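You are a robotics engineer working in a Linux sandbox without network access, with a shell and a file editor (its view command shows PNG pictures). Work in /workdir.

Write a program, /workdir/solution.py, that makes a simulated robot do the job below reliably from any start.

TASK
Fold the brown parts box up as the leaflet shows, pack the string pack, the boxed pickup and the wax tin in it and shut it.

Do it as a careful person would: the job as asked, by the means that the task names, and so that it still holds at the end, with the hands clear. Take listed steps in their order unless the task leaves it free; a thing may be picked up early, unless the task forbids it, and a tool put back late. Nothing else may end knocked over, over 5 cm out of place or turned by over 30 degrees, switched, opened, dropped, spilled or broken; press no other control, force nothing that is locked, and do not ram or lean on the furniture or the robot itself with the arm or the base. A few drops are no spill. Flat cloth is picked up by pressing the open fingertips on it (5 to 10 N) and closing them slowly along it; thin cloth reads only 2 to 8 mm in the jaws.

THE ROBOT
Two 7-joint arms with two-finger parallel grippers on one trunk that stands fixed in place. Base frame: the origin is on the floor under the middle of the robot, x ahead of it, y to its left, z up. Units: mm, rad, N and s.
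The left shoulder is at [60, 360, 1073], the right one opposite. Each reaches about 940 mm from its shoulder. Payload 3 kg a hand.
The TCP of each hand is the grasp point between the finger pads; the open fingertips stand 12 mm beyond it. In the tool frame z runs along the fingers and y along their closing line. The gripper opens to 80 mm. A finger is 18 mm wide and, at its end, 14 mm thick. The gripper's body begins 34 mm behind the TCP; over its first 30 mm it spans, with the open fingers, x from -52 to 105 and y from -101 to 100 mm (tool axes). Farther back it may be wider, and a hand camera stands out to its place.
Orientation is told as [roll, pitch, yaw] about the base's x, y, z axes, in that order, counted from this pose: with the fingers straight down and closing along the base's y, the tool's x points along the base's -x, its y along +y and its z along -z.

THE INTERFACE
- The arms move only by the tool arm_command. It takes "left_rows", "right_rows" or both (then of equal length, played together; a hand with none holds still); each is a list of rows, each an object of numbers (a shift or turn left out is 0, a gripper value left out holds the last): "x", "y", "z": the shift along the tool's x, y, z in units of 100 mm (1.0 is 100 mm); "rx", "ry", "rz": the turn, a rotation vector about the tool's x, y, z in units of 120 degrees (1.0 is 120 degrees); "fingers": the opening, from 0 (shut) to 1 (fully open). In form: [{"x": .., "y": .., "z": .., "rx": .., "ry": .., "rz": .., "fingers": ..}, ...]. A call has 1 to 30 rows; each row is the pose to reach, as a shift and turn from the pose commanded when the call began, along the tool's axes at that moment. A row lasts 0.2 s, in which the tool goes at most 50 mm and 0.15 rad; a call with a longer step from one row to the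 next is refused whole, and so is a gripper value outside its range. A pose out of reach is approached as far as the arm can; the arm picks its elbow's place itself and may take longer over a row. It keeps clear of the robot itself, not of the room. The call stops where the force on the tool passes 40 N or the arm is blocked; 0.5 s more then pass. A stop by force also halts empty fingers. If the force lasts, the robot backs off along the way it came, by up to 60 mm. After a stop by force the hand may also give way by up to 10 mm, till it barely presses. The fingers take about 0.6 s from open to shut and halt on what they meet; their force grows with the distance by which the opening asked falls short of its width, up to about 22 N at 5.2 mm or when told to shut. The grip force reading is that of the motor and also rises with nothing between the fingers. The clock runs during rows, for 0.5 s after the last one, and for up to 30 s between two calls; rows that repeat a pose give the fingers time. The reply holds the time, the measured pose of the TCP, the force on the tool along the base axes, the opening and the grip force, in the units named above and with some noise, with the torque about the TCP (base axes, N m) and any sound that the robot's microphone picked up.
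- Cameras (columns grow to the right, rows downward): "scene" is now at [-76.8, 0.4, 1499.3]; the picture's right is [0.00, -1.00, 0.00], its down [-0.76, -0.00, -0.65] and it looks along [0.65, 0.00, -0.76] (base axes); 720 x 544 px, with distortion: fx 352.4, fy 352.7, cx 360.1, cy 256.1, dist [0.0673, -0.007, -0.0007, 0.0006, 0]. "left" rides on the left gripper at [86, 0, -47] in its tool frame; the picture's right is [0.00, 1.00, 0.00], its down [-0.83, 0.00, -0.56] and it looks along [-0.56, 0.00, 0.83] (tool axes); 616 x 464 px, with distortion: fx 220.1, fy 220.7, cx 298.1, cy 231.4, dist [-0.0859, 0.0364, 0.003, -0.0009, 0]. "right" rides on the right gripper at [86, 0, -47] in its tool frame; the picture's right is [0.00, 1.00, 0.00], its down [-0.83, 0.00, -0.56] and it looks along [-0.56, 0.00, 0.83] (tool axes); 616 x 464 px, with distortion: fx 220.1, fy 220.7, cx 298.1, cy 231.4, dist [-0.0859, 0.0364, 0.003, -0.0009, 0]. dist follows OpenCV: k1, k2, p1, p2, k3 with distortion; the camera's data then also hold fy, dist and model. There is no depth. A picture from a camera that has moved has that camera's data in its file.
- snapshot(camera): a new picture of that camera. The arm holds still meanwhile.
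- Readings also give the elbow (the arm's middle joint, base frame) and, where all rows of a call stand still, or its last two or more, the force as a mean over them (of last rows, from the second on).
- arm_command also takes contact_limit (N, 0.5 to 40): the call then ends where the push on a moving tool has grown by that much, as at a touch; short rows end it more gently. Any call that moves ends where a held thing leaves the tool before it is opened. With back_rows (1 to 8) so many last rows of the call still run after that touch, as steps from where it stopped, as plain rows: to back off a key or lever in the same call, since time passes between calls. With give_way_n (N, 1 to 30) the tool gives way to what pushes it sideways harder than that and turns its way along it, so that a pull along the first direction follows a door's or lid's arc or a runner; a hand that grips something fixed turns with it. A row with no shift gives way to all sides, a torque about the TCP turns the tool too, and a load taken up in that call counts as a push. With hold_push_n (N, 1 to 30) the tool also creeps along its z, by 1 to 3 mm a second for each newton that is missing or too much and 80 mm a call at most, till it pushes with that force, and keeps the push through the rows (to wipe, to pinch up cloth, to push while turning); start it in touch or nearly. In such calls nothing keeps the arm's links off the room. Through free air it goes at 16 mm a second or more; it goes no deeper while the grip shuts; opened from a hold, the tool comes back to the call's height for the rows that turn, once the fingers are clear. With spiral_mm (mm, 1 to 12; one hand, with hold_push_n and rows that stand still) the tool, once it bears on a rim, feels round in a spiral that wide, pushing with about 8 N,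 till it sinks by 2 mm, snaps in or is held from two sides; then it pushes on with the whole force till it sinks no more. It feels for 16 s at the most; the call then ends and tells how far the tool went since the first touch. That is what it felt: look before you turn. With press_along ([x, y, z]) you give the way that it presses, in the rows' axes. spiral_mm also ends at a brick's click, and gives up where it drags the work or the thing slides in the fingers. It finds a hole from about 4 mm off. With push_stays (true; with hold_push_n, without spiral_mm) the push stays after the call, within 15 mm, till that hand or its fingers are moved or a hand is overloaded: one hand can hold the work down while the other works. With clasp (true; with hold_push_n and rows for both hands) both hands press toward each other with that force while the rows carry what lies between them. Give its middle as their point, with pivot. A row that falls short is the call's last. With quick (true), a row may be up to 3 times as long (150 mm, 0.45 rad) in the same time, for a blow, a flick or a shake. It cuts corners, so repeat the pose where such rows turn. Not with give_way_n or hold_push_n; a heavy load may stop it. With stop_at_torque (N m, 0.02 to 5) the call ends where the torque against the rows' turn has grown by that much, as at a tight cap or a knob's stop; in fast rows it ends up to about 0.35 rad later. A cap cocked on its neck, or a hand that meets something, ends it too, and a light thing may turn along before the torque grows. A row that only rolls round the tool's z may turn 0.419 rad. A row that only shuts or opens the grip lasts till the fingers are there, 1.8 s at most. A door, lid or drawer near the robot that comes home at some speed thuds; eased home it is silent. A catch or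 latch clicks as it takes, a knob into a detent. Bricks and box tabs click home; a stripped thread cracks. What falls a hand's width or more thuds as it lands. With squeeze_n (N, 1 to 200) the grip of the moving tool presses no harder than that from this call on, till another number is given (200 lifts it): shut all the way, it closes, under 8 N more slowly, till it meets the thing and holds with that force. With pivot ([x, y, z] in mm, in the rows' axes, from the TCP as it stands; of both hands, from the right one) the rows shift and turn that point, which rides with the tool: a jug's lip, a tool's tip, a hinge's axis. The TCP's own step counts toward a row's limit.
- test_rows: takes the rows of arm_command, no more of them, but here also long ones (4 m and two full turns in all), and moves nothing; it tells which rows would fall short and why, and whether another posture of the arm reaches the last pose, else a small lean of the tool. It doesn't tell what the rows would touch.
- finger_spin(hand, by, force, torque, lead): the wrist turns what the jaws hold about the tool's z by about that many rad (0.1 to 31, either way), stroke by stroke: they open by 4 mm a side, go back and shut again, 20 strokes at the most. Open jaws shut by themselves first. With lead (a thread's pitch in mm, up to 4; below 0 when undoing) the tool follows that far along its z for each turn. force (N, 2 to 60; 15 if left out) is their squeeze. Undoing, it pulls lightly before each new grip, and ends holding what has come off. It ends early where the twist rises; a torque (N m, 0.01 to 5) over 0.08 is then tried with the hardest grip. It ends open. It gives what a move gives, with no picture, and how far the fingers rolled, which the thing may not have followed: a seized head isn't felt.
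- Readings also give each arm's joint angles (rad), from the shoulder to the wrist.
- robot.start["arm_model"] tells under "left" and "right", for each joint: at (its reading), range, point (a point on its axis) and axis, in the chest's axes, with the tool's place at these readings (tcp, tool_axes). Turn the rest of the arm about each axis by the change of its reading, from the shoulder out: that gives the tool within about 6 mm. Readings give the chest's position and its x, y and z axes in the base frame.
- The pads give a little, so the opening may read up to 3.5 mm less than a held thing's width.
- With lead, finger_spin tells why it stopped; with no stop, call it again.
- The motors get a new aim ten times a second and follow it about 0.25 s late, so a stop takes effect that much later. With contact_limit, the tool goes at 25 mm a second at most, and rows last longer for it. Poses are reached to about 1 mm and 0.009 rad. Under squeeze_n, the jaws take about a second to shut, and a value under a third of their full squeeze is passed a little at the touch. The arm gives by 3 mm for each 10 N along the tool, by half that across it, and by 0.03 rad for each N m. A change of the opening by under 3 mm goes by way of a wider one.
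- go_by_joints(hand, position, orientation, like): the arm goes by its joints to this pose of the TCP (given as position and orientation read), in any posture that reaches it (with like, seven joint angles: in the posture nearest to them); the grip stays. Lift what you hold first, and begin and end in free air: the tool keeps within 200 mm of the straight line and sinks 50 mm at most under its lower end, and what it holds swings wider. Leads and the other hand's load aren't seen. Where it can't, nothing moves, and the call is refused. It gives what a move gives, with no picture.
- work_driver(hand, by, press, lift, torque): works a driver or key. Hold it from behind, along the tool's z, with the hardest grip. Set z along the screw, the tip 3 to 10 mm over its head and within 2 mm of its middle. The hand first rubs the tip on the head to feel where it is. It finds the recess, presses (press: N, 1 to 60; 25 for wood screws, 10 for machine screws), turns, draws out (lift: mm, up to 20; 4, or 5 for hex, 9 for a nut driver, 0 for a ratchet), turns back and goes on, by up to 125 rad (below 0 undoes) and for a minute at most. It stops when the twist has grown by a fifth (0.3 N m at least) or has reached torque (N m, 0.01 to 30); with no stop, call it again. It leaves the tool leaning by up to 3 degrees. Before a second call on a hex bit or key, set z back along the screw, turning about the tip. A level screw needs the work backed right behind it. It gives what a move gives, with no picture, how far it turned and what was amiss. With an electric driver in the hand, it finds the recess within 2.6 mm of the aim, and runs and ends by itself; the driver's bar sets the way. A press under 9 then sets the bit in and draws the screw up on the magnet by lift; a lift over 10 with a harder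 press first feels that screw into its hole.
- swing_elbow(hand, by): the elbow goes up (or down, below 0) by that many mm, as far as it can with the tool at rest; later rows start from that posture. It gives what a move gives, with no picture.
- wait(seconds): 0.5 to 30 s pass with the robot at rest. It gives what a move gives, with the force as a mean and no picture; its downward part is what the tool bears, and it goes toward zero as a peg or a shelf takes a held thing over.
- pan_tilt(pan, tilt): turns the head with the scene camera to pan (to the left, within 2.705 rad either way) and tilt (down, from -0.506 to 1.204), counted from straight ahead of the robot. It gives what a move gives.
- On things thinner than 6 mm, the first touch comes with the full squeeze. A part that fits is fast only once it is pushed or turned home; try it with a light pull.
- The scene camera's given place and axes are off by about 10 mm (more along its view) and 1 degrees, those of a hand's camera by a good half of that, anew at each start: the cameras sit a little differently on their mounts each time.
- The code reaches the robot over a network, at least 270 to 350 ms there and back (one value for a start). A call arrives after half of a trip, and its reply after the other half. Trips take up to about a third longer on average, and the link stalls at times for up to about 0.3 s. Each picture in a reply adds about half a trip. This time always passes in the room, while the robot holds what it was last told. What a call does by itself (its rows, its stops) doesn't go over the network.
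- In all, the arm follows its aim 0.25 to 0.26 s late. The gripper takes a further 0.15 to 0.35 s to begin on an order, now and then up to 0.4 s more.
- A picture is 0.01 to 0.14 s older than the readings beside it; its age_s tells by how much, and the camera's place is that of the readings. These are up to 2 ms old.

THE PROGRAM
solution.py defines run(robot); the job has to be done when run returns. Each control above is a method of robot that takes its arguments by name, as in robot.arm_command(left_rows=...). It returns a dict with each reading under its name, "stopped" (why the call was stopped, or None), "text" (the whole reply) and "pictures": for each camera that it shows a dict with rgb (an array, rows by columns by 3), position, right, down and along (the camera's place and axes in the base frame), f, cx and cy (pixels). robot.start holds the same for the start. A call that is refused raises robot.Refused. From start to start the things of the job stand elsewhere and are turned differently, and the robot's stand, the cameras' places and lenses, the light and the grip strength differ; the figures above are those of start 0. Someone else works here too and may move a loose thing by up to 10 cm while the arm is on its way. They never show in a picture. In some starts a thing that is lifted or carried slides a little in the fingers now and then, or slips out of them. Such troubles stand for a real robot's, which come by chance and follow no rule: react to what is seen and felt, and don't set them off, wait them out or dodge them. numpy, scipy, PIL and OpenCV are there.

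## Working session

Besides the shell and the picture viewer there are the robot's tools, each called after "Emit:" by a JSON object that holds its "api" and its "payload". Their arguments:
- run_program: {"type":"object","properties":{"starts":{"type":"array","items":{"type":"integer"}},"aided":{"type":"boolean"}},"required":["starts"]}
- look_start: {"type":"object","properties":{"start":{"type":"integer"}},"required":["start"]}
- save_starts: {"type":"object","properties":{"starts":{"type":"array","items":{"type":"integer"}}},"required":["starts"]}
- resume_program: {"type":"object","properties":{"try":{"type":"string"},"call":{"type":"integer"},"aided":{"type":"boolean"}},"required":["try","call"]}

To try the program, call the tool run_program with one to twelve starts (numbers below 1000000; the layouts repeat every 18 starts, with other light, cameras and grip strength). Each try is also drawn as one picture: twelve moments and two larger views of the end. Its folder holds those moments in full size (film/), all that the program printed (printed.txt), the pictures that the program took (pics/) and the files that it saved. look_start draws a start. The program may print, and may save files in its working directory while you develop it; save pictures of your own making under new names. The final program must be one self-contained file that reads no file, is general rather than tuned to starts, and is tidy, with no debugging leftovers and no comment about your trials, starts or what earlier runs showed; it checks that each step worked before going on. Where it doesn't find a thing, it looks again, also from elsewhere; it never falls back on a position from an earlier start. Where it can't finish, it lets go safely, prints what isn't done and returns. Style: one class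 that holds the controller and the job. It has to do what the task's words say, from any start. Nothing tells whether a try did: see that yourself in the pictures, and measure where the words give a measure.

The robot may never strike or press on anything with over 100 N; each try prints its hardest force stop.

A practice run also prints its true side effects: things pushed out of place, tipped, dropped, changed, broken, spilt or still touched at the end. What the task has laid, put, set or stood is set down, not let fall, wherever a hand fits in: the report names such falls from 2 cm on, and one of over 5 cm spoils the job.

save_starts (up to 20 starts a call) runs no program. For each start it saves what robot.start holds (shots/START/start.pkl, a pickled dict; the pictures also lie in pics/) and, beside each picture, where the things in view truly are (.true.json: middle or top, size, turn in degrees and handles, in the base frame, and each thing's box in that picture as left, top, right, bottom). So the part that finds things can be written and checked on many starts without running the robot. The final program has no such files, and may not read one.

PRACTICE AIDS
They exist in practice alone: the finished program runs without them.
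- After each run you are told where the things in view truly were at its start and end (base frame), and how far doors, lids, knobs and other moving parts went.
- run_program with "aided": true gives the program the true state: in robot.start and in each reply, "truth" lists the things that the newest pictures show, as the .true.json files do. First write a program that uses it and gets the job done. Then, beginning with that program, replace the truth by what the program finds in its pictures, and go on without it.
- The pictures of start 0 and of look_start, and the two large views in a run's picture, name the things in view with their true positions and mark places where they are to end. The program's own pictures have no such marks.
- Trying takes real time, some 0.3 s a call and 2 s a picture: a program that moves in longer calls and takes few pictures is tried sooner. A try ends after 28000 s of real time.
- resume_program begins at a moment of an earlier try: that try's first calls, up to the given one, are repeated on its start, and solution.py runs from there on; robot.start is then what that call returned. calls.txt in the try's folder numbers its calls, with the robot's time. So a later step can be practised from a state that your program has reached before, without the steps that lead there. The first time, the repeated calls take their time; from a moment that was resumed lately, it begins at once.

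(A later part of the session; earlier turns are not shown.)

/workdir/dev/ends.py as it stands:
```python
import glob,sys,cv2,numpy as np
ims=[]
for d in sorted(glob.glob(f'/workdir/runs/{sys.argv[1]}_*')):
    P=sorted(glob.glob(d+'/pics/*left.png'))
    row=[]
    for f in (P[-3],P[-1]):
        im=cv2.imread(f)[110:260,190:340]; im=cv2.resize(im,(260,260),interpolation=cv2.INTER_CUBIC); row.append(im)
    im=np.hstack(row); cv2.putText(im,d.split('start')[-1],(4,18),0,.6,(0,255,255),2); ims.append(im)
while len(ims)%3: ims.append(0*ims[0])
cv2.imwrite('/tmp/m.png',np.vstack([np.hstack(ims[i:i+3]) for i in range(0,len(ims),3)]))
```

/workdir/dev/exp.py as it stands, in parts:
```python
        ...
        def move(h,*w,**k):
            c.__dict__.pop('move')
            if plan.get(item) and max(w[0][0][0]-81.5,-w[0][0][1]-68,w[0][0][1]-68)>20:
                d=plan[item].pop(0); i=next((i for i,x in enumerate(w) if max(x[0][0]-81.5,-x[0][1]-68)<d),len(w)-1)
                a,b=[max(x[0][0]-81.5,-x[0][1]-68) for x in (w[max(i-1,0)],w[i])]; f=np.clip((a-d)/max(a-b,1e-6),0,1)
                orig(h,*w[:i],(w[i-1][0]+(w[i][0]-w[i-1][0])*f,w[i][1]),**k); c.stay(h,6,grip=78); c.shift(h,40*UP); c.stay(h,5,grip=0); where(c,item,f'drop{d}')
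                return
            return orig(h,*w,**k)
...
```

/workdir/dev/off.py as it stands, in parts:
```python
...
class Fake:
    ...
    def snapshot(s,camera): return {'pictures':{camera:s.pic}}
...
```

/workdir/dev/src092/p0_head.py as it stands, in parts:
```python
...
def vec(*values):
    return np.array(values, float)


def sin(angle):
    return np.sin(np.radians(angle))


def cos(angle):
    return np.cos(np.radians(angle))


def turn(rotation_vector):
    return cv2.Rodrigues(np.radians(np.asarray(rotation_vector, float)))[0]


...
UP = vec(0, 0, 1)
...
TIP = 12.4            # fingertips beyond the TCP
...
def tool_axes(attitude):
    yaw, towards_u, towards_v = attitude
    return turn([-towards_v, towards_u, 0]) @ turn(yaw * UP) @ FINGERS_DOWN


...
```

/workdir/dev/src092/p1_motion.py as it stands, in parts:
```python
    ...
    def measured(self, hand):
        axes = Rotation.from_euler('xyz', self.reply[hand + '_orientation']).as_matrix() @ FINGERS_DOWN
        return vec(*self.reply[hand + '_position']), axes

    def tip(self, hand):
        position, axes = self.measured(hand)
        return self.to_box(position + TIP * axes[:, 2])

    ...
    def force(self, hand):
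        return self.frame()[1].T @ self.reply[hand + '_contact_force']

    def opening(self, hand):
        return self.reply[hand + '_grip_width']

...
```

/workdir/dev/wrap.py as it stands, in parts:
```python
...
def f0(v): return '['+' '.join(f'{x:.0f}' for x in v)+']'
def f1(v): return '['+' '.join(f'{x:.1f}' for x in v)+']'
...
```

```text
truly, at the start (base frame, mm): brown parts box middle [457.0, -107.0, 741.0], turned -11.0 degrees; string pack middle [637.0, 174.0, 748.0], turned 104.0 degrees; brown parts box inside top [458.0, -106.0, 743.0], turned -11.0 degrees; boxed pickup middle [709.0, -37.0, 750.0], turned 154.0 degrees; wax tin middle [678.0, -210.0, 749.0], turned -90.0 degrees; brown parts box inner wall middle [428.0, -256.0, 741.0], turned to -0.0 degrees (shut 90.0, open 0.0); brown parts box right front ear middle [542.0, -224.0, 741.0], turned to -0.0 degrees (shut 90.0, open 0.0); brown parts box wall top middle [433.0, -229.0, 741.0], turned to -0.0 degrees (shut 90.0, open 0.0); brown parts box front wall middle [439.0, -202.0, 741.0], turned to -0.0 degrees (shut 90.0, open 0.0); brown parts box lid flap middle [511.0, 161.0, 741.0], turned to 0.0 degrees (shut 90.0, open 0.0); brown parts box right lid wing middle [588.0, 61.0, 741.0], turned to 0.0 degrees (shut 90.0, open 0.0); brown parts box lid middle [494.0, 76.0, 741.0], turned to -0.0 degrees (shut 90.0, open 0.0); brown parts box right side middle [562.0, -128.0, 741.0], turned to -0.0 degrees (shut 90.0, open 0.0); brown parts box left front ear middle [334.0, -182.0, 741.0], turned to -0.0 degrees (shut 90.0, open 0.0); brown parts box right back ear middle [580.0, -34.0, 741.0], turned to 0.0 degrees (shut 90.0, open 0.0); brown parts box left lid wing middle [401.0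, 98.0, 741.0], turned to 0.0 degrees (shut 90.0, open 0.0)
truly, at the end (base frame, mm): pin block middle [718.0, 515.0, 749.0], turned -90.0 degrees; brown parts box back wall middle [474.0, 91.0, 766.0], turned to 87.4 degrees (shut 90.0, open 0.0); brown parts box wall top middle [491.0, -49.0, 791.0], turned to 90.0 degrees (shut 90.0, open 0.0); brown parts box front wall middle [491.0, -53.0, 766.0], turned to 89.4 degrees (shut 90.0, open 0.0); brown parts box inner wall middle [490.0, -46.0, 766.0], turned to 89.1 degrees (shut 90.0, open 0.0); brown parts box lid flap middle [490.0, -41.0, 771.0], turned to 87.2 degrees (shut 90.0, open 0.0); brown parts box lid middle [482.0, 26.0, 791.0], turned to 92.4 degrees (shut 90.0, open 0.0); brown parts box left lid wing middle [406.0, 13.0, 772.0], turned to 91.3 degrees (shut 90.0, open 0.0); brown parts box right side middle [564.0, 28.0, 766.0], turned to 89.2 degrees (shut 90.0, open 0.0); brown parts box left side middle [401.0, 9.0, 766.0], turned to 89.3 degrees (shut 90.0, open 0.0)
truly, parts that move: brown parts box inner wall turns from 90 (shut) to 0 (open) degrees: -0 at the start, -0 to 125.3 on the way, 89.1 at the end; brown parts box right front ear turns from 90 (shut) to 0 (open) degrees: -0 at the start, -8.6 to 143.9 on the way, 89.6 at the end; brown parts box wall top turns from 90 (shut) to 0 (open) degrees: -0 at the start, -0.2 to 91.3 on the way, 90 at the end; brown parts box front wall turns from 90 (shut) to 0 (open) degrees: -0 at the start, -0.2 to 92.7 on the way, 89.4 at the end; brown parts box lid flap turns from 90 (shut) to 0 (open) degrees: 0 at the start, 0 to 102.1 on the way, 87.2 at the end; brown parts box right lid wing turns from 90 (shut) to 0 (open) degrees: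 0 at the start, 0 to 164.3 on the way, 90.3 at the end; brown parts box lid turns from 90 (shut) to 0 (open) degrees: -0 at the start, -0.7 to 92.4 on the way, 92.4 at the end; brown parts box right side turns from 90 (shut) to 0 (open) degrees: -0 at the start, -0 to 138.9 on the way, 89.2 at the end
fold back ears: stopped in row 8 (right hand): the force on the tool passed its limit at 40 N (the readings are from after the stop); the commanded pose is now the measured one
The box is folded, packed and shut.

start 7018: the program ran to its end; ended at 1301 s after 632 calls; force stops 0; side effects: none; picture: runs/093_start7018/film.png
truly, at the start (base frame, mm): brown parts box middle [569.0, 88.0, 741.0], turned 12.0 degrees; string pack middle [779.0, 164.0, 748.0], turned 140.0 degrees; brown parts box inside top [568.0, 89.0, 743.0], turned 12.0 degrees; boxed pickup middle [754.0, -140.0, 750.0], turned -78.0 degrees; wax tin middle [842.0, -54.0, 749.0], turned 150.0 degrees; brown parts box inner wall middle [599.0, -61.0, 741.0], turned to 0.0 degrees (shut 90.0, open 0.0); brown parts box wall top middle [594.0, -34.0, 741.0], turned to -0.0 degrees (shut 90.0, open 0.0); brown parts box front wall middle [588.0, -6.0, 741.0], turned to -0.0 degrees (shut 90.0, open 0.0); brown parts box left front ear middle [485.0, -29.0, 741.0], turned to -0.0 degrees (shut 90.0, open 0.0); brown parts box right back ear middle [653.0, 203.0, 741.0], turned to 0.0 degrees (shut 90.0, open 0.0); brown parts box right lid wing middle [624.0, 294.0, 741.0], turned to 0.0 degrees (shut 90.0, open 0.0); brown parts box lid middle [531.0, 271.0, 741.0], turned to 0.0 degrees (shut 90.0, open 0.0); brown parts box back wall middle [549.0, 182.0, 741.0],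 turned to -0.0 degrees (shut 90.0, open 0.0); brown parts box right front ear middle [692.0, 14.0, 741.0], turned to -0.0 degrees (shut 90.0, open 0.0); brown parts box right side middle [673.0, 109.0, 741.0], turned to -0.0 degrees (shut 90.0, open 0.0); brown parts box lid flap middle [513.0, 356.0, 741.0], turned to 0.0 degrees (shut 90.0, open 0.0)
truly, at the end (base frame, mm): brown parts box back wall middle [586.0, 105.0, 766.0], turned to 87.5 degrees (shut 90.0, open 0.0); brown parts box left lid wing middle [519.0, 28.0, 771.0], turned to 90.9 degrees (shut 90.0, open 0.0); brown parts box lid middle [595.0, 40.0, 789.0], turned to 93.5 degrees (shut 90.0, open 0.0); brown parts box left side middle [515.0, 23.0, 766.0], turned to 89.4 degrees (shut 90.0, open 0.0); brown parts box wall top middle [605.0, -35.0, 791.0], turned to 89.7 degrees (shut 90.0, open 0.0); brown parts box front wall middle [605.0, -38.0, 766.0], turned to 89.4 degrees (shut 90.0, open 0.0); brown parts box inner wall middle [604.0, -31.0, 766.0], turned to 89.5 degrees (shut 90.0, open 0.0)
truly, parts that move: brown parts box inner wall turns from 90 (shut) to 0 (open) degrees: 0 at the start, 0 to 125.2 on the way, 89.5 at the end; brown parts box wall top turns from 90 (shut) to 0 (open) degrees: -0 at the start, -0.2 to 91.3 on the way, 89.7 at the end; brown parts box front wall turns from 90 (shut) to 0 (open) degrees: -0 at the start, -0.2 to 90.5 on the way, 89.4 at the end; brown parts box left front ear turns from 90 (shut) to 0 (open) degrees: -0 at the start, -9.9 to 146.2 on the way, 89.6 at the end; brown parts box right back ear turns from 90 (shut) to 0 (open) degrees: 0 at the start, -9.4 to 167.1 on the way, 89.4 at the end; brown parts box right lid wing turns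 from 90 (shut) to 0 (open) degrees: 0 at the start, 0 to 168.5 on the way, 92.5 at the end; brown parts box lid turns from 90 (shut) to 0 (open) degrees: 0 at the start, -0.6 to 93.5 on the way, 93.5 at the end; brown parts box back wall turns from 90 (shut) to 0 (open) degrees: -0 at the start, -0.7 to 90.5 on the way, 87.5 at the end
The box is folded, packed and shut.

start 7019: the program ran to its end; ended at 1308 s after 622 calls; force stops 0; side effects: none; picture: runs/093_start7019/film.png
truly, at the start (base frame, mm): brown parts box middle [482.0, 0.0, 741.0], turned 13.0 degrees; string pack middle [689.0, 166.0, 748.0], turned -60.0 degrees; brown parts box inside top [481.0, 2.0, 743.0], turned 13.0 degrees; boxed pickup middle [734.0, 19.0, 750.0], turned -88.0 degrees; wax tin middle [728.0, -135.0, 749.0], turned -3.0 degrees; brown parts box right lid wing middle [531.0, 207.0, 741.0], turned to 0.0 degrees (shut 90.0, open 0.0); brown parts box lid middle [439.0, 182.0, 741.0], turned to 0.0 degrees (shut 90.0, open 0.0); brown parts box lid flap middle [419.0, 266.0, 741.0], turned to 0.0 degrees (shut 90.0, open 0.0); brown parts box right back ear middle [563.0, 117.0, 741.0], turned to 0.0 degrees (shut 90.0, open 0.0); brown parts box back wall middle [460.0, 94.0, 741.0], turned to -0.0 degrees (shut 90.0, open 0.0); brown parts box left lid wing middle [345.0, 164.0, 741.0], turned to 0.0 degrees (shut 90.0, open 0.0); brown parts box left back ear middle [357.0, 69.0, 741.0], turned to 0.0 degrees (shut 90.0, open 0.0); brown parts box right side middle [585.0, 24.0, 741.0], turned to -0.0 degrees (shut 90.0, open 0.0); brown parts box inner wall middle [516.0, -148.0, 741.0], turned to 0.0 degrees (shut 90.0, open 0.0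); brown parts box wall top middle [510.0, -121.0, 741.0], turned to -0.0 degrees (shut 90.0, open 0.0); brown parts box front wall middle [504.0, -94.0, 741.0], turned to -0.0 degrees (shut 90.0, open 0.0)
truly, at the end (base frame, mm): brown parts box back wall middle [496.0, 84.0, 766.0], turned to 87.4 degrees (shut 90.0, open 0.0); pin block middle [768.0, 465.0, 749.0], turned -90.0 degrees; brown parts box wall top middle [520.0, -55.0, 791.0], turned to 90.1 degrees (shut 90.0, open 0.0); brown parts box front wall middle [520.0, -58.0, 766.0], turned to 89.4 degrees (shut 90.0, open 0.0); brown parts box inner wall middle [519.0, -51.0, 766.0], turned to 89.1 degrees (shut 90.0, open 0.0); brown parts box lid middle [507.0, 19.0, 790.0], turned to 92.9 degrees (shut 90.0, open 0.0); brown parts box left lid wing middle [432.0, 4.0, 772.0], turned to 90.2 degrees (shut 90.0, open 0.0); brown parts box right side middle [589.0, 26.0, 766.0], turned to 89.3 degrees (shut 90.0, open 0.0); brown parts box left side middle [428.0, -1.0, 766.0], turned to 89.3 degrees (shut 90.0, open 0.0)
truly, parts that move: brown parts box right lid wing turns from 90 (shut) to 0 (open) degrees: 0 at the start, 0 to 166.6 on the way, 91.8 at the end; brown parts box lid turns from 90 (shut) to 0 (open) degrees: 0 at the start, -0.7 to 92.9 on the way, 92.9 at the end; brown parts box lid flap turns from 90 (shut) to 0 (open) degrees: 0 at the start, 0 to 103.5 on the way, 86.7 at the end; brown parts box right back ear turns from 90 (shut) to 0 (open) degrees: 0 at the start, -11.6 to 168.3 on the way, 89.4 at the end; brown parts box back wall turns from 90 (shut) to 0 (open) degrees: -0 at the start, -0.7 to 90.6 on the way, 87.4 at the end; brown parts box left lid wing turns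 from 90 (shut) to 0 (open) degrees: 0 at the start, 0 to 163.5 on the way, 90.2 at the end; brown parts box left back ear turns from 90 (shut) to 0 (open) degrees: 0 at the start, -9.2 to 170.5 on the way, 89.4 at the end; brown parts box right side turns from 90 (shut) to 0 (open) degrees: -0 at the start, -0 to 140.3 on the way, 89.3 at the end
The box is folded, packed and shut.
```

```bash
cd /workdir; python3 dev/ends.py 093; ls runs/093_start7013/pics | grep png | sed -n 20,50p | tr '\n' ' '; echo; sed -n 195,262p runs/093_start7013/calls.txt | awk '{printf "%s:%s%s ", $1,$2,($4=="arm_command"?"":"("$4")")}'; ls runs/093_start7013/film; cat dev/wrap.py | head -70
```

```text
109_right.png 110_right.png 113_right.png 123_right.png 134_right.png 142_left.png 154_left.png 167_left.png 178_left.png 206_right.png 215_right.png 247_left.png 252_scene.png 253_scene.png 254_scene.png 256_right.png 301_left.png 312_left.png 320_right.png 330_right.png 337_right.png 348_left.png 403_right.png 413_left.png 426_left.png 434_left.png 439_right.png 450_right.png 459_right.png 473_right.png 479_left.png 
195:414.2 196:415.5 197:417.7 198:419.9 199:421.4 200:422.9 201:425.9 202:427.3 203:428.8 204:431.2 205:432.8 206:436.2 207:439.1(go_by_joints) 208:439.5(snapshot) 209:440.9 210:443.8 211:445.6(go_by_joints) 212:445.9(snapshot) 213:447.8(snapshot) 214:449.6(snapshot) 215:454.2 216:454.6(snapshot) 217:456.1 218:459.8 219:461.0 220:463.4 221:465.7 222:469.0 223:471.2(go_by_joints) 224:476.2 225:477.5 226:484.1 227:486.6 228:490.7 229:492.0 230:494.4 231:497.5(go_by_joints) 232:502.5 233:503.7 234:506.0 235:509.9 236:511.5 237:513.9 238:515.0 239:518.6 240:520.2(go_by_joints) 241:525.2 242:526.5 243:533.0 244:535.5 245:539.5 246:540.5 247:542.1 248:543.8(go_by_joints) 249:548.8 250:550.1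 251:552.4 252:556.3 253:558.0 254:560.4 255:561.5 256:563.2 257:563.6(snapshot) 258:565.3 259:566.3 260:569.3 261:570.7(go_by_joints) 262:572.2 00_0s.png
01_44s.png
02_103s.png
03_158s.png
04_249s.png
05_395s.png
06_533s.png
07_659s.png
08_818s.png
09_1008s.png
10_1240s.png
11_1397s.png


# ======================= dev only
import pickle, time, traceback
np.set_printoptions(precision=1,suppress=True,linewidth=200)
SH={'near side':'Ns','far side':'Fs','near front ear':'NFe','far front ear':'FFe','near back ear':'NBe','far back ear':'FBe','front wall':'F','wall top':'T','inner wall':'I','back wall':'B','lid':'Lid','near wing':'Nw','far wing':'Fw','flap':'Fl'}
def tname(p): return 'brown parts box '+p.replace('near','left').replace('far','right').replace('wing','lid wing').replace('flap','lid flap')
def f0(v): return '['+' '.join(f'{x:.0f}' for x in v)+']'
def f1(v): return '['+' '.join(f'{x:.1f}' for x in v)+']'
LOG=open('log.txt','w')
def say(*a): print(*a,file=LOG,flush=True)
class Spy:
    def __init__(s,r,n0):
        s.r=r; s.Refused=r.Refused; s.start=dict(r.start); s.n=n0; s.T={}; s.now={}; s.take(s.start); s.pics=[]; s.worst=(9,); s.jj={}
        if 'left_position' not in s.start: s.start.update(s.wait(seconds=.5))
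        s.start.setdefault('arm_model',AM0)
    def take(s,r):
        if r.get('truth') is not None:
            s.now={x['name']:x for x in r['truth']}; s.T.update(s.now)
    def __getattr__(s,k):
        def f(**a):
            assert time.time()-T0<LIMIT,'dev time limit'
            r=getattr(s.r,k)(**a); s.n+=1; s.take(r)
            for l in r['text'].split('\n'):
                if k!='snapshot' and not l.startswith(('t:','left_','right_','chest','head','left joints','right joints','stops so')) and 'changed by as much' not in l: say(f'   !#{s.n}',l[:200])
            if k!='snapshot':
                for h in HANDS:
                    j=np.array(r[h+'_joint angles']); lo,hi=np.transpose(AM0[h]['range']); m=np.minimum(j-lo,hi-j)
                    s.jj.setdefault(h,[]).append(j)
                    s.worst=min(s.worst,(round(m.min(),2),h[0],int(m.argmin())+1))
            if k=='snapshot':
                p=dict(r['pictures'][a['camera']]); p['rgb']=cv2.imencode('.png',p['rgb'])[1]
                pickle.dump(dict(pic=p,camera=a['camera'],truth=s.now,state=dict(s.c.state),bench=dict(s.c.bench_colour),reply={k:v for k,v in s.c.reply.items() if k not in('pictures','truth')}),open(f'v{s.n:03d}.pkl','wb'))
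            return r
        return f
class Dev(BoxPacker):
    def true(s,p):
        x=s.robot.now.get(tname(p))
        if x is None and p.endswith('side'):
            for e in ('front','back'):
                y=s.robot.now.get(tname(p.replace('side',e+' ear')))
                if y:
                    a=s.frame()[1].T@np.array(y['axis']); a*=np.sign(a[2]); return np.degrees(np.arctan2(a[2],a[0]*SIDES[p.split()[0]]))%180
        return None if x is None else x['now']
    def err(s):
        b=s.robot.now.get('brown parts box')
        if not b: return ''
        y=s.state['box','yaw']; ax=[wrap(np.degrees(np.arctan2(x['axis'][1],x['axis'][0]))-y,0,90) for n,x in s.robot.now.items() if 'axis' in x and n[16:] in('left side','right side','front wall','back wall','lid','wall top','inner wall','lid flap')]
        return f"box{f1(s.to_box(np.array(b['centre']))[:2])}y{(np.mean(ax) if ax else b['yaw']-y):.1f}"+(f"t{b['tilt']}" if b['tilt'] else '')
    def item_error(s,item):
        x=s.robot.now.get(item)
        if not x: return 'unseen'
        p,y=s.place_of(item); t=s.to_box(np.array(x['centre']))-UP*ITEMS[item][2]/2
        return f"true{f0(t)} err{f1(t-p)}"+(f" y{wrap(x['yaw']-s.state[item,'yaw'],0,180):.0f}" if 'tin' not in item else '')+(f" tilt{x['tilt']}" if x['tilt'] else '')+(f" p{s.state[item,'pitch']:.0f} r{s.state[item,'roll']:.0f}" if s.state[item,'pitch'] else '')
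    def log(s,tag,*hs,all=False):
        o=f"#{s.robot.n} {tag} "; seen=s.__dict__.setdefault('seen',{})
        for h in hs: o+=f"{h[0].upper()}{f0(s.tip(h))} F{f0(s.force(h))} g{s.opening(h):.0f} "
        o+=s.err()+' '
        for p,v in SH.items():
            a=s.true(p)
            if a is not None and (all or abs(a-seen.get(p,0))>1.5): o+=f'{v}={a:.0f} '; seen[p]=a
        say(o)
    def look(s,hand,expected=None,*a,**k):
        try: return super().look(hand,expected,*a,**k)
        finally: s.log(f'look {hand[0]} q={s.share:.2f} '+' '.join(f'{SH.get(p,p)}:{s.state[p]:.0f}/{s.true(p) or 0:.0f}' for p in expected or ()))
    def fit(s,*a,**k): s.share=super().fit(*a,**k); return s.share
    def trouble(s,e):
        say('TROUBLE',repr(e)[:120],[f'{f.name}:{f.lineno}' for f in traceback.extract_tb(e.__traceback__)][1:]); s.log('at','left','right',all=True)
    def mark(s,tag):
        s.reply=s.robot.wait(seconds=.5); s.log(f'== {tag} t={s.reply["t"]:.0f} real={time.time()-T0:.0f} J={"".join(map(str,s.robot.worst))} '+' '.join(f'{h[0]}5:{max(np.array(j)[:,4],key=abs):.1f}/{np.array(j)[:,5].min():.2f}' for h,j in s.robot.jj.items()),all=True); s.robot.worst=(9,); s.robot.jj={}
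```

View /tmp/m.png

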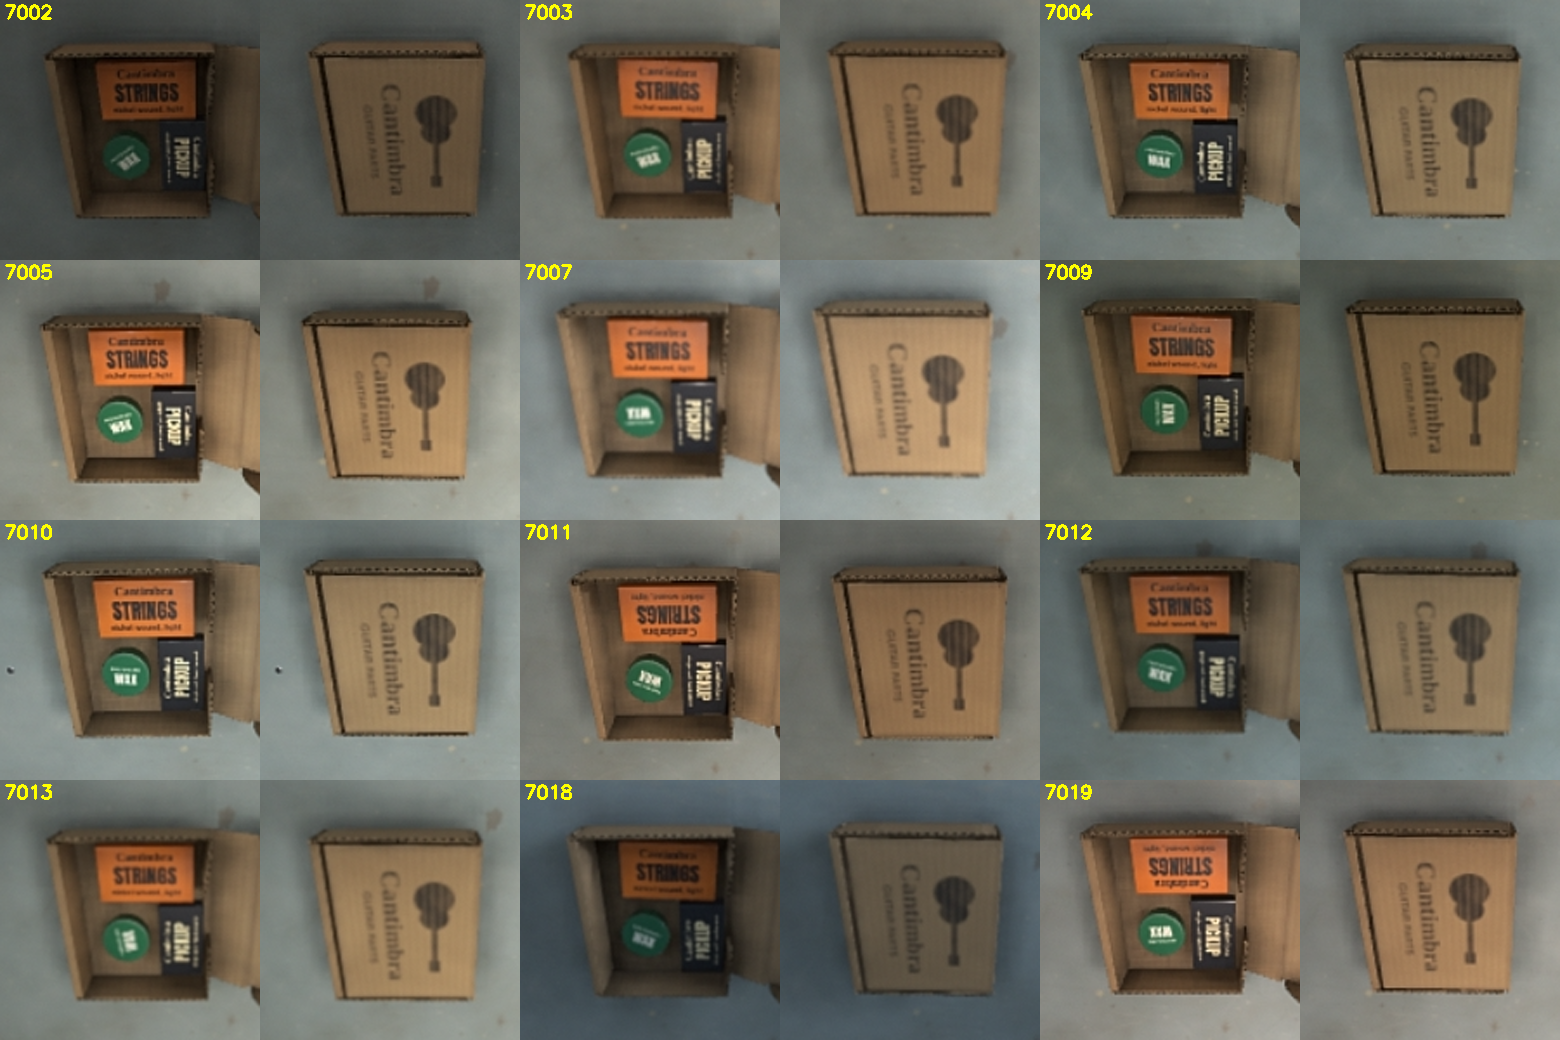

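```bash
cd /workdir && for r in 093_start7013 092_start6041; do sed -n 172,216p runs/$r/calls.txt | awk '{printf "%s:%s%s ", $1,$2,($4=="arm_command"?"":"("$4")")}'; echo; echo; done; sed -n 70,110p dev/wrap.py; cat dev/mk.py
```

```text
172:353.2 173:356.1 174:357.6(go_by_joints) 175:359.1 176:360.5 177:362.6 178:365.0 179:365.4(snapshot) 180:366.7 181:370.3 182:371.5 183:374.0 184:376.2 185:379.6 186:382.4(go_by_joints) 187:387.4 188:388.7 189:395.3 190:397.7 191:402.5 192:404.5 193:406.1 194:409.1(go_by_joints) 195:414.2 196:415.5 197:417.7 198:419.9 199:421.4 200:422.9 201:425.9 202:427.3 203:428.8 204:431.2 205:432.8 206:436.2 207:439.1(go_by_joints) 208:439.5(snapshot) 209:440.9 210:443.8 211:445.6(go_by_joints) 212:445.9(snapshot) 213:447.8(snapshot) 214:449.6(snapshot) 215:454.2 216:454.6(snapshot) 

172:348.1(go_by_joints) 173:349.5 174:351.0 175:353.0 176:355.5 177:355.8(snapshot) 178:357.1 179:360.8 180:362.1 181:364.3 182:366.5 183:369.9 184:372.8(go_by_joints) 185:377.8 186:379.0 187:385.9 188:388.3 189:392.3 190:393.4 191:395.1 192:397.7(go_by_joints) 193:402.7 194:403.9 195:406.2 196:408.2 197:410.1 198:411.6 199:414.4 200:415.9(go_by_joints) 201:417.3 202:418.8 203:421.2 204:422.6 205:426.0 206:428.3(go_by_joints) 207:428.6(snapshot) 208:430.1 209:432.9 210:434.7(go_by_joints) 211:435.0(snapshot) 212:437.1(snapshot) 213:438.8(snapshot) 214:442.8 215:443.1(snapshot) 216:444.8 

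        s.reply=s.robot.wait(seconds=.5); s.log(f'== {tag} t={s.reply["t"]:.0f} real={time.time()-T0:.0f} J={"".join(map(str,s.robot.worst))} '+' '.join(f'{h[0]}5:{max(np.array(j)[:,4],key=abs):.1f}/{np.array(j)[:,5].min():.2f}' for h,j in s.robot.jj.items()),all=True); s.robot.worst=(9,); s.robot.jj={}
        pickle.dump({k:v for k,v in s.__dict__.items() if k not in('robot','reply','arms','views','overview') and not k.startswith('_')},open(f's{s.robot.n:03d}.pkl','wb'))
T0=time.time(); LIMIT=4000
def run(robot):
    spy=Spy(robot,0); c=Dev(spy); spy.c=c
    if SAVED:
        t,n,blob=min(SAVED,key=lambda x:abs(x[0]-spy.start['t'])); spy.n+=n
        c.__dict__.update(pickle.loads(__import__('zlib').decompress(blob))); c.state.setdefault('rocked',0.); [c.state.setdefault(k,0.) for k in product(ITEMS,('pitch','roll'))]; c.fallen=dict(c.fallen); c.packed|={i for i in ITEMS if c.is_packed(i)}
    for h in HANDS: c.sync(h)
    try: dev(c)
    except Exception as e: say('EXC',repr(e),[f'{f.name}:{f.lineno}' for f in traceback.extract_tb(e.__traceback__)][3:]); c.log('STOP','left','right',all=True); print('STOP',e)
#!/usr/bin/env python3
# mk.py "stmts" [run:checkpoint[:call] ...]   | mk.py final
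import sys,glob,re,zlib
W='/workdir/'
src=''.join(open(f).read() for f in sorted(glob.glob(W+'src/p*.py')))
if sys.argv[1]=='final':
    src=''.join(l for l in src.splitlines(True) if '#DEV' not in l)
else:
    am=[l for l in open(W+'dev/base1.py') if l.startswith('AM0=')][0]
    saved=[]
    for a in sys.argv[2:]:
        r,*n=a.split(':'); d=glob.glob(f'{W}runs/{r}')[0]
        t=float(re.search(rf'^#{n[0]} == \S+ t=(\d+)',open(d+'/log.txt').read(),re.M).group(1))
        saved.append((t,int(n[-1]),zlib.compress(open(f'{d}/s{int(n[0]):03d}.pkl','rb').read())))
    src+=open(W+'dev/wrap.py').read()+am+f'SAVED={saved!r}\n'+open(W+'dev/exp.py').read()+'def dev(c):\n    '+sys.argv[1]+'\n'
open(W+'solution.py','w').write(src); compile(src,'s','exec'); print('built')
```

```bash
cd /workdir && cat >> dev/exp.py <<'EOF'
def expE(c,chunk):
    side=end=1; hinge=vec(81.5,68.3,14)
    def behind(angle, gap=0, rise=0):
        along, normal = vec(-side * sin(angle), end * cos(angle), 0), vec(side * cos(angle), end * sin(angle), 0)
        lean = 5 * np.clip((90 - angle) / 45, 0, 1) * normal[:2]
        return (hinge + along * (41 - angle / 48) + normal * (10 + gap) + rise * UP, vec(-end * (180 - angle), *lean))
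    p,ax=c.measured('left'); q,att=behind(0,24); R=ax@tool_axes(att).T
    yaw=np.degrees(np.arctan2(R[1,0],R[0,0])); o=p+TIP*ax[:,2]-turn(yaw*UP)@q
    c.state.update({('box','x'):o[0],('box','y'):o[1],('box','yaw'):yaw,'table':o[2]}); c.aim['left']=c.measured('left')
    def show(t): print(t,'L',f0(c.tip('left')),f0(c.force('left')),'R',f1(c.tip('right')),f0(c.force('right')),f1(c.reply['left_joint angles']),f0(c.reply['left_elbow']),f0(c.reply['right_elbow']))
    show('begin')
    angles=np.linspace(0,145,20)
    for i in range(0,12,chunk):
        try: c.move('left',*map(behind,angles[i:i+chunk]),step=12)
        except RuntimeError as e: print(e); show('stop'); c.robot.snapshot(camera='scene'); break
        show(f'{angles[i]:.0f}')
        if i in(4,6): c.robot.snapshot(camera='scene')
EOF
dev/mk.py "expE(c,1)"
```

```text
built
```

Emit:
{"api": "resume_program", "payload": {"try": "093_start7013", "call": 196, "aided": true}}

```text
start 7013: the program ran to its end; ended at 430 s after 13 calls; force stops 1, the hardest at 40 N; side effects: order inner is still touched; order left side is still touched; order left back ear is still touched; picture: runs/094_start7013/film.png
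truly, at the start (base frame, mm): brown parts box middle [457.0, -107.0, 741.0], turned -11.0 degrees; string pack middle [637.0, 174.0, 748.0], turned 104.0 degrees; brown parts box inside top [458.0, -106.0, 743.0], turned -11.0 degrees; boxed pickup middle [709.0, -37.0, 750.0], turned 154.0 degrees; wax tin middle [678.0, -210.0, 749.0], turned -90.0 degrees; brown parts box inner wall middle [428.0, -256.0, 741.0], turned to -0.0 degrees (shut 90.0, open 0.0); brown parts box right front ear middle [542.0, -224.0, 741.0], turned to -0.0 degrees (shut 90.0, open 0.0); brown parts box wall top middle [433.0, -229.0, 741.0], turned to -0.0 degrees (shut 90.0, open 0.0); brown parts box front wall middle [439.0, -202.0, 741.0], turned to -0.0 degrees (shut 90.0, open 0.0); brown parts box lid flap middle [511.0, 161.0, 741.0], turned to 0.0 degrees (shut 90.0, open 0.0); brown parts box right lid wing middle [588.0, 61.0, 741.0], turned to 0.0 degrees (shut 90.0, open 0.0); brown parts box lid middle [494.0, 76.0, 741.0], turned to -0.0 degrees (shut 90.0, open 0.0); brown parts box right side middle [562.0, -128.0, 741.0], turned to -0.0 degrees (shut 90.0, open 0.0); brown parts box left front ear middle [334.0, -182.0, 741.0], turned to -0.0 degrees (shut 90.0, open 0.0); brown parts box right back ear middle [580.0, -34.0, 741.0], turned to 0.0 degrees (shut 90.0, open 0.0); brown parts box left lid wing middle [401.0, 98.0, 741.0], turned to 0.0 degrees (shut 90.0, open 0.0)
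truly, at the end (base frame, mm): brown parts box middle [478.0, 14.0, 741.0], turned 10.0 degrees; string pack middle [639.0, 180.0, 748.0], turned 104.0 degrees; brown parts box inside top [477.0, 16.0, 743.0], turned 10.0 degrees; boxed pickup middle [709.0, -37.0, 750.0], turned 154.0 degrees; wax tin middle [678.0, -210.0, 749.0], turned -90.0 degrees; brown parts box inner wall middle [504.0, -135.0, 741.0], turned to 0.2 degrees (shut 90.0, open 0.0); brown parts box left back ear middle [409.0, 69.0, 770.0], turned to 95.6 degrees (shut 90.0, open 0.0); brown parts box wall top middle [499.0, -108.0, 742.0], turned to -0.2 degrees (shut 90.0, open 0.0); brown parts box left side middle [394.0, -1.0, 766.0], turned to 81.1 degrees (shut 90.0, open 0.0); brown parts box front wall middle [494.0, -81.0, 742.0], turned to 0.0 degrees (shut 90.0, open 0.0); brown parts box left front ear middle [434.0, -69.0, 770.0], turned to 77.4 degrees (shut 90.0, open 0.0); brown parts box back wall middle [461.0, 109.0, 741.0], turned to 0.0 degrees (shut 90.0, open 0.0); brown parts box right front ear middle [551.0, -49.0, 773.0], turned to 76.5 degrees (shut 90.0, open 0.0); brown parts box left lid wing middle [350.0, 185.0, 742.0], turned to 0.1 degrees (shut 90.0, open 0.0); brown parts box lid middle [445.0, 199.0, 741.0], turned to -0.0 degrees (shut 90.0, open 0.0); brown parts box right back ear middle [548.0, 124.0, 765.0], turned to -0.6 degrees (shut 90.0, open 0.0)
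truly, parts that move: brown parts box inner wall turns from 90 (shut) to 0 (open) degrees: -0 at the start, -0 to 0.2 on the way, 0.2 at the end; brown parts box right front ear turns from 90 (shut) to 0 (open) degrees: -0 at the start, -8.6 to 143.9 on the way, 76.5 at the end; brown parts box wall top turns from 90 (shut) to 0 (open) degrees: -0 at the start, -0.2 to -0 on the way, -0.2 at the end; brown parts box front wall turns from 90 (shut) to 0 (open) degrees: -0 at the start, -0 to 0.1 on the way, 0 at the end; brown parts box lid flap turns from 90 (shut) to 0 (open) degrees: 0 at the start, 0 to 0.1 on the way, 0.1 at the end; brown parts box right lid wing turns from 90 (shut) to 0 (open) degrees: 0 at the start, 0 to 0.1 on the way, 0.1 at the end; brown parts box lid turns from 90 (shut) to 0 (open) degrees: -0 at the start, -0.1 to -0 on the way, -0 at the end; brown parts box right side turns from 90 (shut) to 0 (open) degrees: -0 at the start, -0 to 138.9 on the way, 74.3 at the end
begin L [116 109 14] [0 -1 0] R [-140.4 32.7 5.9] [0 5 19] [0.3 0.4 0.3 2.6 -0.7 0.2 -0.2] [237 288 1340] [281 -320 1313]
0 L [91 108 15] [0 -1 -1] R [-140.4 32.7 5.9] [1 4 20] [0.2 0.4 0.3 2.6 -0.7 0.1 -0.2] [244 286 1332] [281 -320 1313]
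8 L [86 110 15] [-0 -0 -0] R [-140.4 32.7 5.9] [0 4 20] [0.3 0.4 0.3 2.6 -0.6 0.1 -0.1] [242 279 1330] [281 -320 1313]
15 L [79 110 16] [0 -0 0] R [-140.4 32.7 5.9] [0 4 20] [0.4 0.4 0.2 2.6 -0.6 0.1 0.0] [236 269 1332] [281 -320 1313]
23 L [75 109 16] [1 1 0] R [-140.4 32.7 5.9] [0 3 20] [0.4 0.4 0.2 2.6 -0.5 0.1 0.1] [232 261 1332] [281 -320 1313]
31 L [70 108 15] [0 -0 0] R [-140.4 32.7 5.9] [0 3 20] [0.5 0.4 0.1 2.6 -0.5 0.1 0.2] [228 252 1331] [281 -320 1313]
38 L [65 106 15] [1 2 0] R [-140.5 32.6 5.9] [1 4 19] [0.6 0.4 0.1 2.6 -0.4 0.1 0.3] [224 246 1332] [281 -320 1313]
46 L [61 105 15] [4 4 -0] R [-141.3 31.3 6.3] [-0 1 18] [0.6 0.4 0.1 2.6 -0.4 0.1 0.4] [222 241 1333] [281 -318 1308]
53 L [57 103 14] [5 7 0] R [-142.1 30.0 6.0] [-2 -2 19] [0.6 0.4 0.1 2.6 -0.3 0.1 0.5] [220 238 1331] [281 -318 1308]
61 L [56 100 14] [11 9 2] R [-142.9 28.6 6.0] [-3 -4 19] [0.6 0.4 0.1 2.5 -0.3 0.1 0.6] [219 234 1331] [281 -318 1308]
stopped in row 2 (right hand): the force on the tool passed its limit at 40 N (the readings are from after the stop); the commanded pose is now the measured one
stop L [54 98 14] [1 1 0] R [-144.3 28.8 6.2] [-1 -0 1] [0.6 0.4 0.1 2.5 -0.2 0.2 0.6] [218 234 1328] [282 -320 1308]
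```

```bash
cd /workdir && cat >> dev/exp.py <<'EOF'
def expF(c):
    p,ax=c.measured('left'); q,att=vec(-75,102,12),vec(-90,0,0); R=ax@tool_axes(att).T
    yaw=np.degrees(np.arctan2(R[1,0],R[0,0])); o=p+TIP*ax[:,2]-turn(yaw*UP)@q
    c.state.update({('box','x'):o[0],('box','y'):o[1],('box','yaw'):yaw,'table':o[2]}); c.aim['left']=c.measured('left')
    def show(t): print(t,'L',f1(c.tip('left')),f0(c.force('left')),f'g{c.opening("left"):.0f}','R',f1(c.tip('right')),f0(c.force('right')))
    print(f1(o),yaw); show('begin')
    c.move('left',vec(-75,40,12),step=10); show('swept')
    for u,g in((73.7,40),(72.3,34),(71,27),(72.4,23.5),(73.8,20),(75.1,16.5),(76.5,13)):
        try: c.move('left',vec(-u,40,12),grip=g,rest=2)
        except RuntimeError as e: print(e); show('stop'); break
        show(g)
    c.robot.snapshot(camera='scene')
EOF
dev/mk.py "expF(c)"
```

```text
built
```

Emit:
{"api": "resume_program", "payload": {"try": "093_start7013", "call": 196, "aided": true}}

```text
start 7013: the program ran to its end; ended at 431 s after 9 calls; force stops 0; side effects: order inner is still touched; order left side is still touched; order left back ear is still touched; picture: runs/095_start7013/film.png
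truly, at the start (base frame, mm): brown parts box middle [457.0, -107.0, 741.0], turned -11.0 degrees; string pack middle [637.0, 174.0, 748.0], turned 104.0 degrees; brown parts box inside top [458.0, -106.0, 743.0], turned -11.0 degrees; boxed pickup middle [709.0, -37.0, 750.0], turned 154.0 degrees; wax tin middle [678.0, -210.0, 749.0], turned -90.0 degrees; brown parts box inner wall middle [428.0, -256.0, 741.0], turned to -0.0 degrees (shut 90.0, open 0.0); brown parts box right front ear middle [542.0, -224.0, 741.0], turned to -0.0 degrees (shut 90.0, open 0.0); brown parts box wall top middle [433.0, -229.0, 741.0], turned to -0.0 degrees (shut 90.0, open 0.0); brown parts box front wall middle [439.0, -202.0, 741.0], turned to -0.0 degrees (shut 90.0, open 0.0); brown parts box lid flap middle [511.0, 161.0, 741.0], turned to 0.0 degrees (shut 90.0, open 0.0); brown parts box right lid wing middle [588.0, 61.0, 741.0], turned to 0.0 degrees (shut 90.0, open 0.0); brown parts box lid middle [494.0, 76.0, 741.0], turned to -0.0 degrees (shut 90.0, open 0.0); brown parts box right side middle [562.0, -128.0, 741.0], turned to -0.0 degrees (shut 90.0, open 0.0); brown parts box left front ear middle [334.0, -182.0, 741.0], turned to -0.0 degrees (shut 90.0, open 0.0); brown parts box right back ear middle [580.0, -34.0, 741.0], turned to 0.0 degrees (shut 90.0, open 0.0); brown parts box left lid wing middle [401.0, 98.0, 741.0], turned to 0.0 degrees (shut 90.0, open 0.0)
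truly, at the end (base frame, mm): brown parts box middle [456.0, 21.0, 741.0], turned 9.0 degrees; string pack middle [639.0, 180.0, 748.0], turned 104.0 degrees; brown parts box inside top [455.0, 23.0, 743.0], turned 9.0 degrees; boxed pickup middle [709.0, -37.0, 750.0], turned 154.0 degrees; brown parts box left back ear middle [375.0, 51.0, 766.0], turned to 165.2 degrees (shut 90.0, open 0.0); brown parts box inner wall middle [478.0, -129.0, 741.0], turned to 0.2 degrees (shut 90.0, open 0.0); brown parts box wall top middle [474.0, -102.0, 741.0], turned to -0.2 degrees (shut 90.0, open 0.0); brown parts box left side middle [375.0, 9.0, 766.0], turned to 89.0 degrees (shut 90.0, open 0.0); brown parts box front wall middle [470.0, -74.0, 742.0], turned to 0.0 degrees (shut 90.0, open 0.0); brown parts box back wall middle [441.0, 116.0, 742.0], turned to 0.0 degrees (shut 90.0, open 0.0); brown parts box left front ear middle [414.0, -61.0, 767.0], turned to 77.5 degrees (shut 90.0, open 0.0); brown parts box right front ear middle [527.0, -44.0, 773.0], turned to 76.7 degrees (shut 90.0, open 0.0); brown parts box left lid wing middle [333.0, 195.0, 742.0], turned to 0.1 degrees (shut 90.0, open 0.0); brown parts box lid middle [428.0, 206.0, 742.0], turned to -0.0 degrees (shut 90.0, open 0.0); brown parts box right side middle [543.0, 34.0, 765.0], turned to 74.3 degrees (shut 90.0, open 0.0); brown parts box right back ear middle [529.0, 129.0, 765.0], turned to -0.6 degrees (shut 90.0, open 0.0)
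truly, parts that move: brown parts box inner wall turns from 90 (shut) to 0 (open) degrees: -0 at the start, -0 to 0.2 on the way, 0.2 at the end; brown parts box right front ear turns from 90 (shut) to 0 (open) degrees: -0 at the start, -0 to 76.7 on the way, 76.7 at the end; brown parts box wall top turns from 90 (shut) to 0 (open) degrees: -0 at the start, -0.2 to -0 on the way, -0.2 at the end; brown parts box front wall turns from 90 (shut) to 0 (open) degrees: -0 at the start, -0 to -0 on the way, 0 at the end; brown parts box lid flap turns from 90 (shut) to 0 (open) degrees: 0 at the start, 0 to 0 on the way, 0 at the end; brown parts box right lid wing turns from 90 (shut) to 0 (open) degrees: 0 at the start, 0 to 0 on the way, 0 at the end; brown parts box lid turns from 90 (shut) to 0 (open) degrees: -0 at the start, -0 to -0 on the way, -0 at the end; brown parts box right side turns from 90 (shut) to 0 (open) degrees: -0 at the start, -0 to 74.3 on the way, 74.3 at the end
[455.1 19.7 739.3] 8.582353536430796
begin L [-75.0 102.0 12.0] [1 0 0] g47 R [1.7 -153.9 3.9] [-5 0 19]
swept L [-75.3 39.2 13.2] [-0 1 -1] g47 R [1.7 -153.9 3.9] [-5 0 20]
40 L [-74.5 39.4 13.9] [0 -0 -0] g40 R [1.7 -153.9 3.9] [-4 -0 20]
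34 L [-73.0 39.3 13.9] [1 0 0] g34 R [1.7 -153.9 3.9] [-4 1 20]
27 L [-71.7 40.1 13.9] [-1 0 -0] g27 R [1.8 -153.9 3.9] [-4 1 19]
23.5 L [-71.8 40.3 13.7] [-4 0 5] g24 R [2.0 -154.0 4.0] [-2 -1 19]
20 L [-73.4 40.4 13.5] [-1 -1 -0] g19 R [2.1 -154.1 3.9] [-3 0 19]
16.5 L [-74.2 40.7 12.9] [-1 0 -1] g17 R [2.3 -154.2 3.9] [-3 1 20]
13 L [-76.2 40.1 13.6] [-1 -0 0] g13 R [2.4 -154.2 4.0] [-2 0 19]
```

```bash
cd /workdir && cp dev/final_092.py solution.py && echo restored
```

```text
restored
```

```bash
cd /workdir && cmp solution.py dev/final_092.py && echo same; ls runs/093_start7013 | head; [ -f runs/093_start7013/solution.py ] && cmp solution.py runs/093_start7013/solution.py && echo same-as-run; grep -c "^class " solution.py; grep -n "DEV\|truth\|open(\|pickle\|self.log\|self.mark" solution.py; grep -n "print(" solution.py; awk 'length>120' solution.py | wc -l
```

```text
same
calls.txt
film
film.png
pics
printed.txt
solution.py
same-as-run
1
1707:                print(f'The {hand} hand is held up: {trouble}')
1727:                print(f'{step.__name__.replace("_", " ")}: {trouble}')
1744:            print('The box is folded, packed and shut.')
1746:        print('Not done:', ', '.join(step.__name__.replace('_', ' ') for step in steps))
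1750:            print('The hands could not be taken clear:', trouble)
0
```

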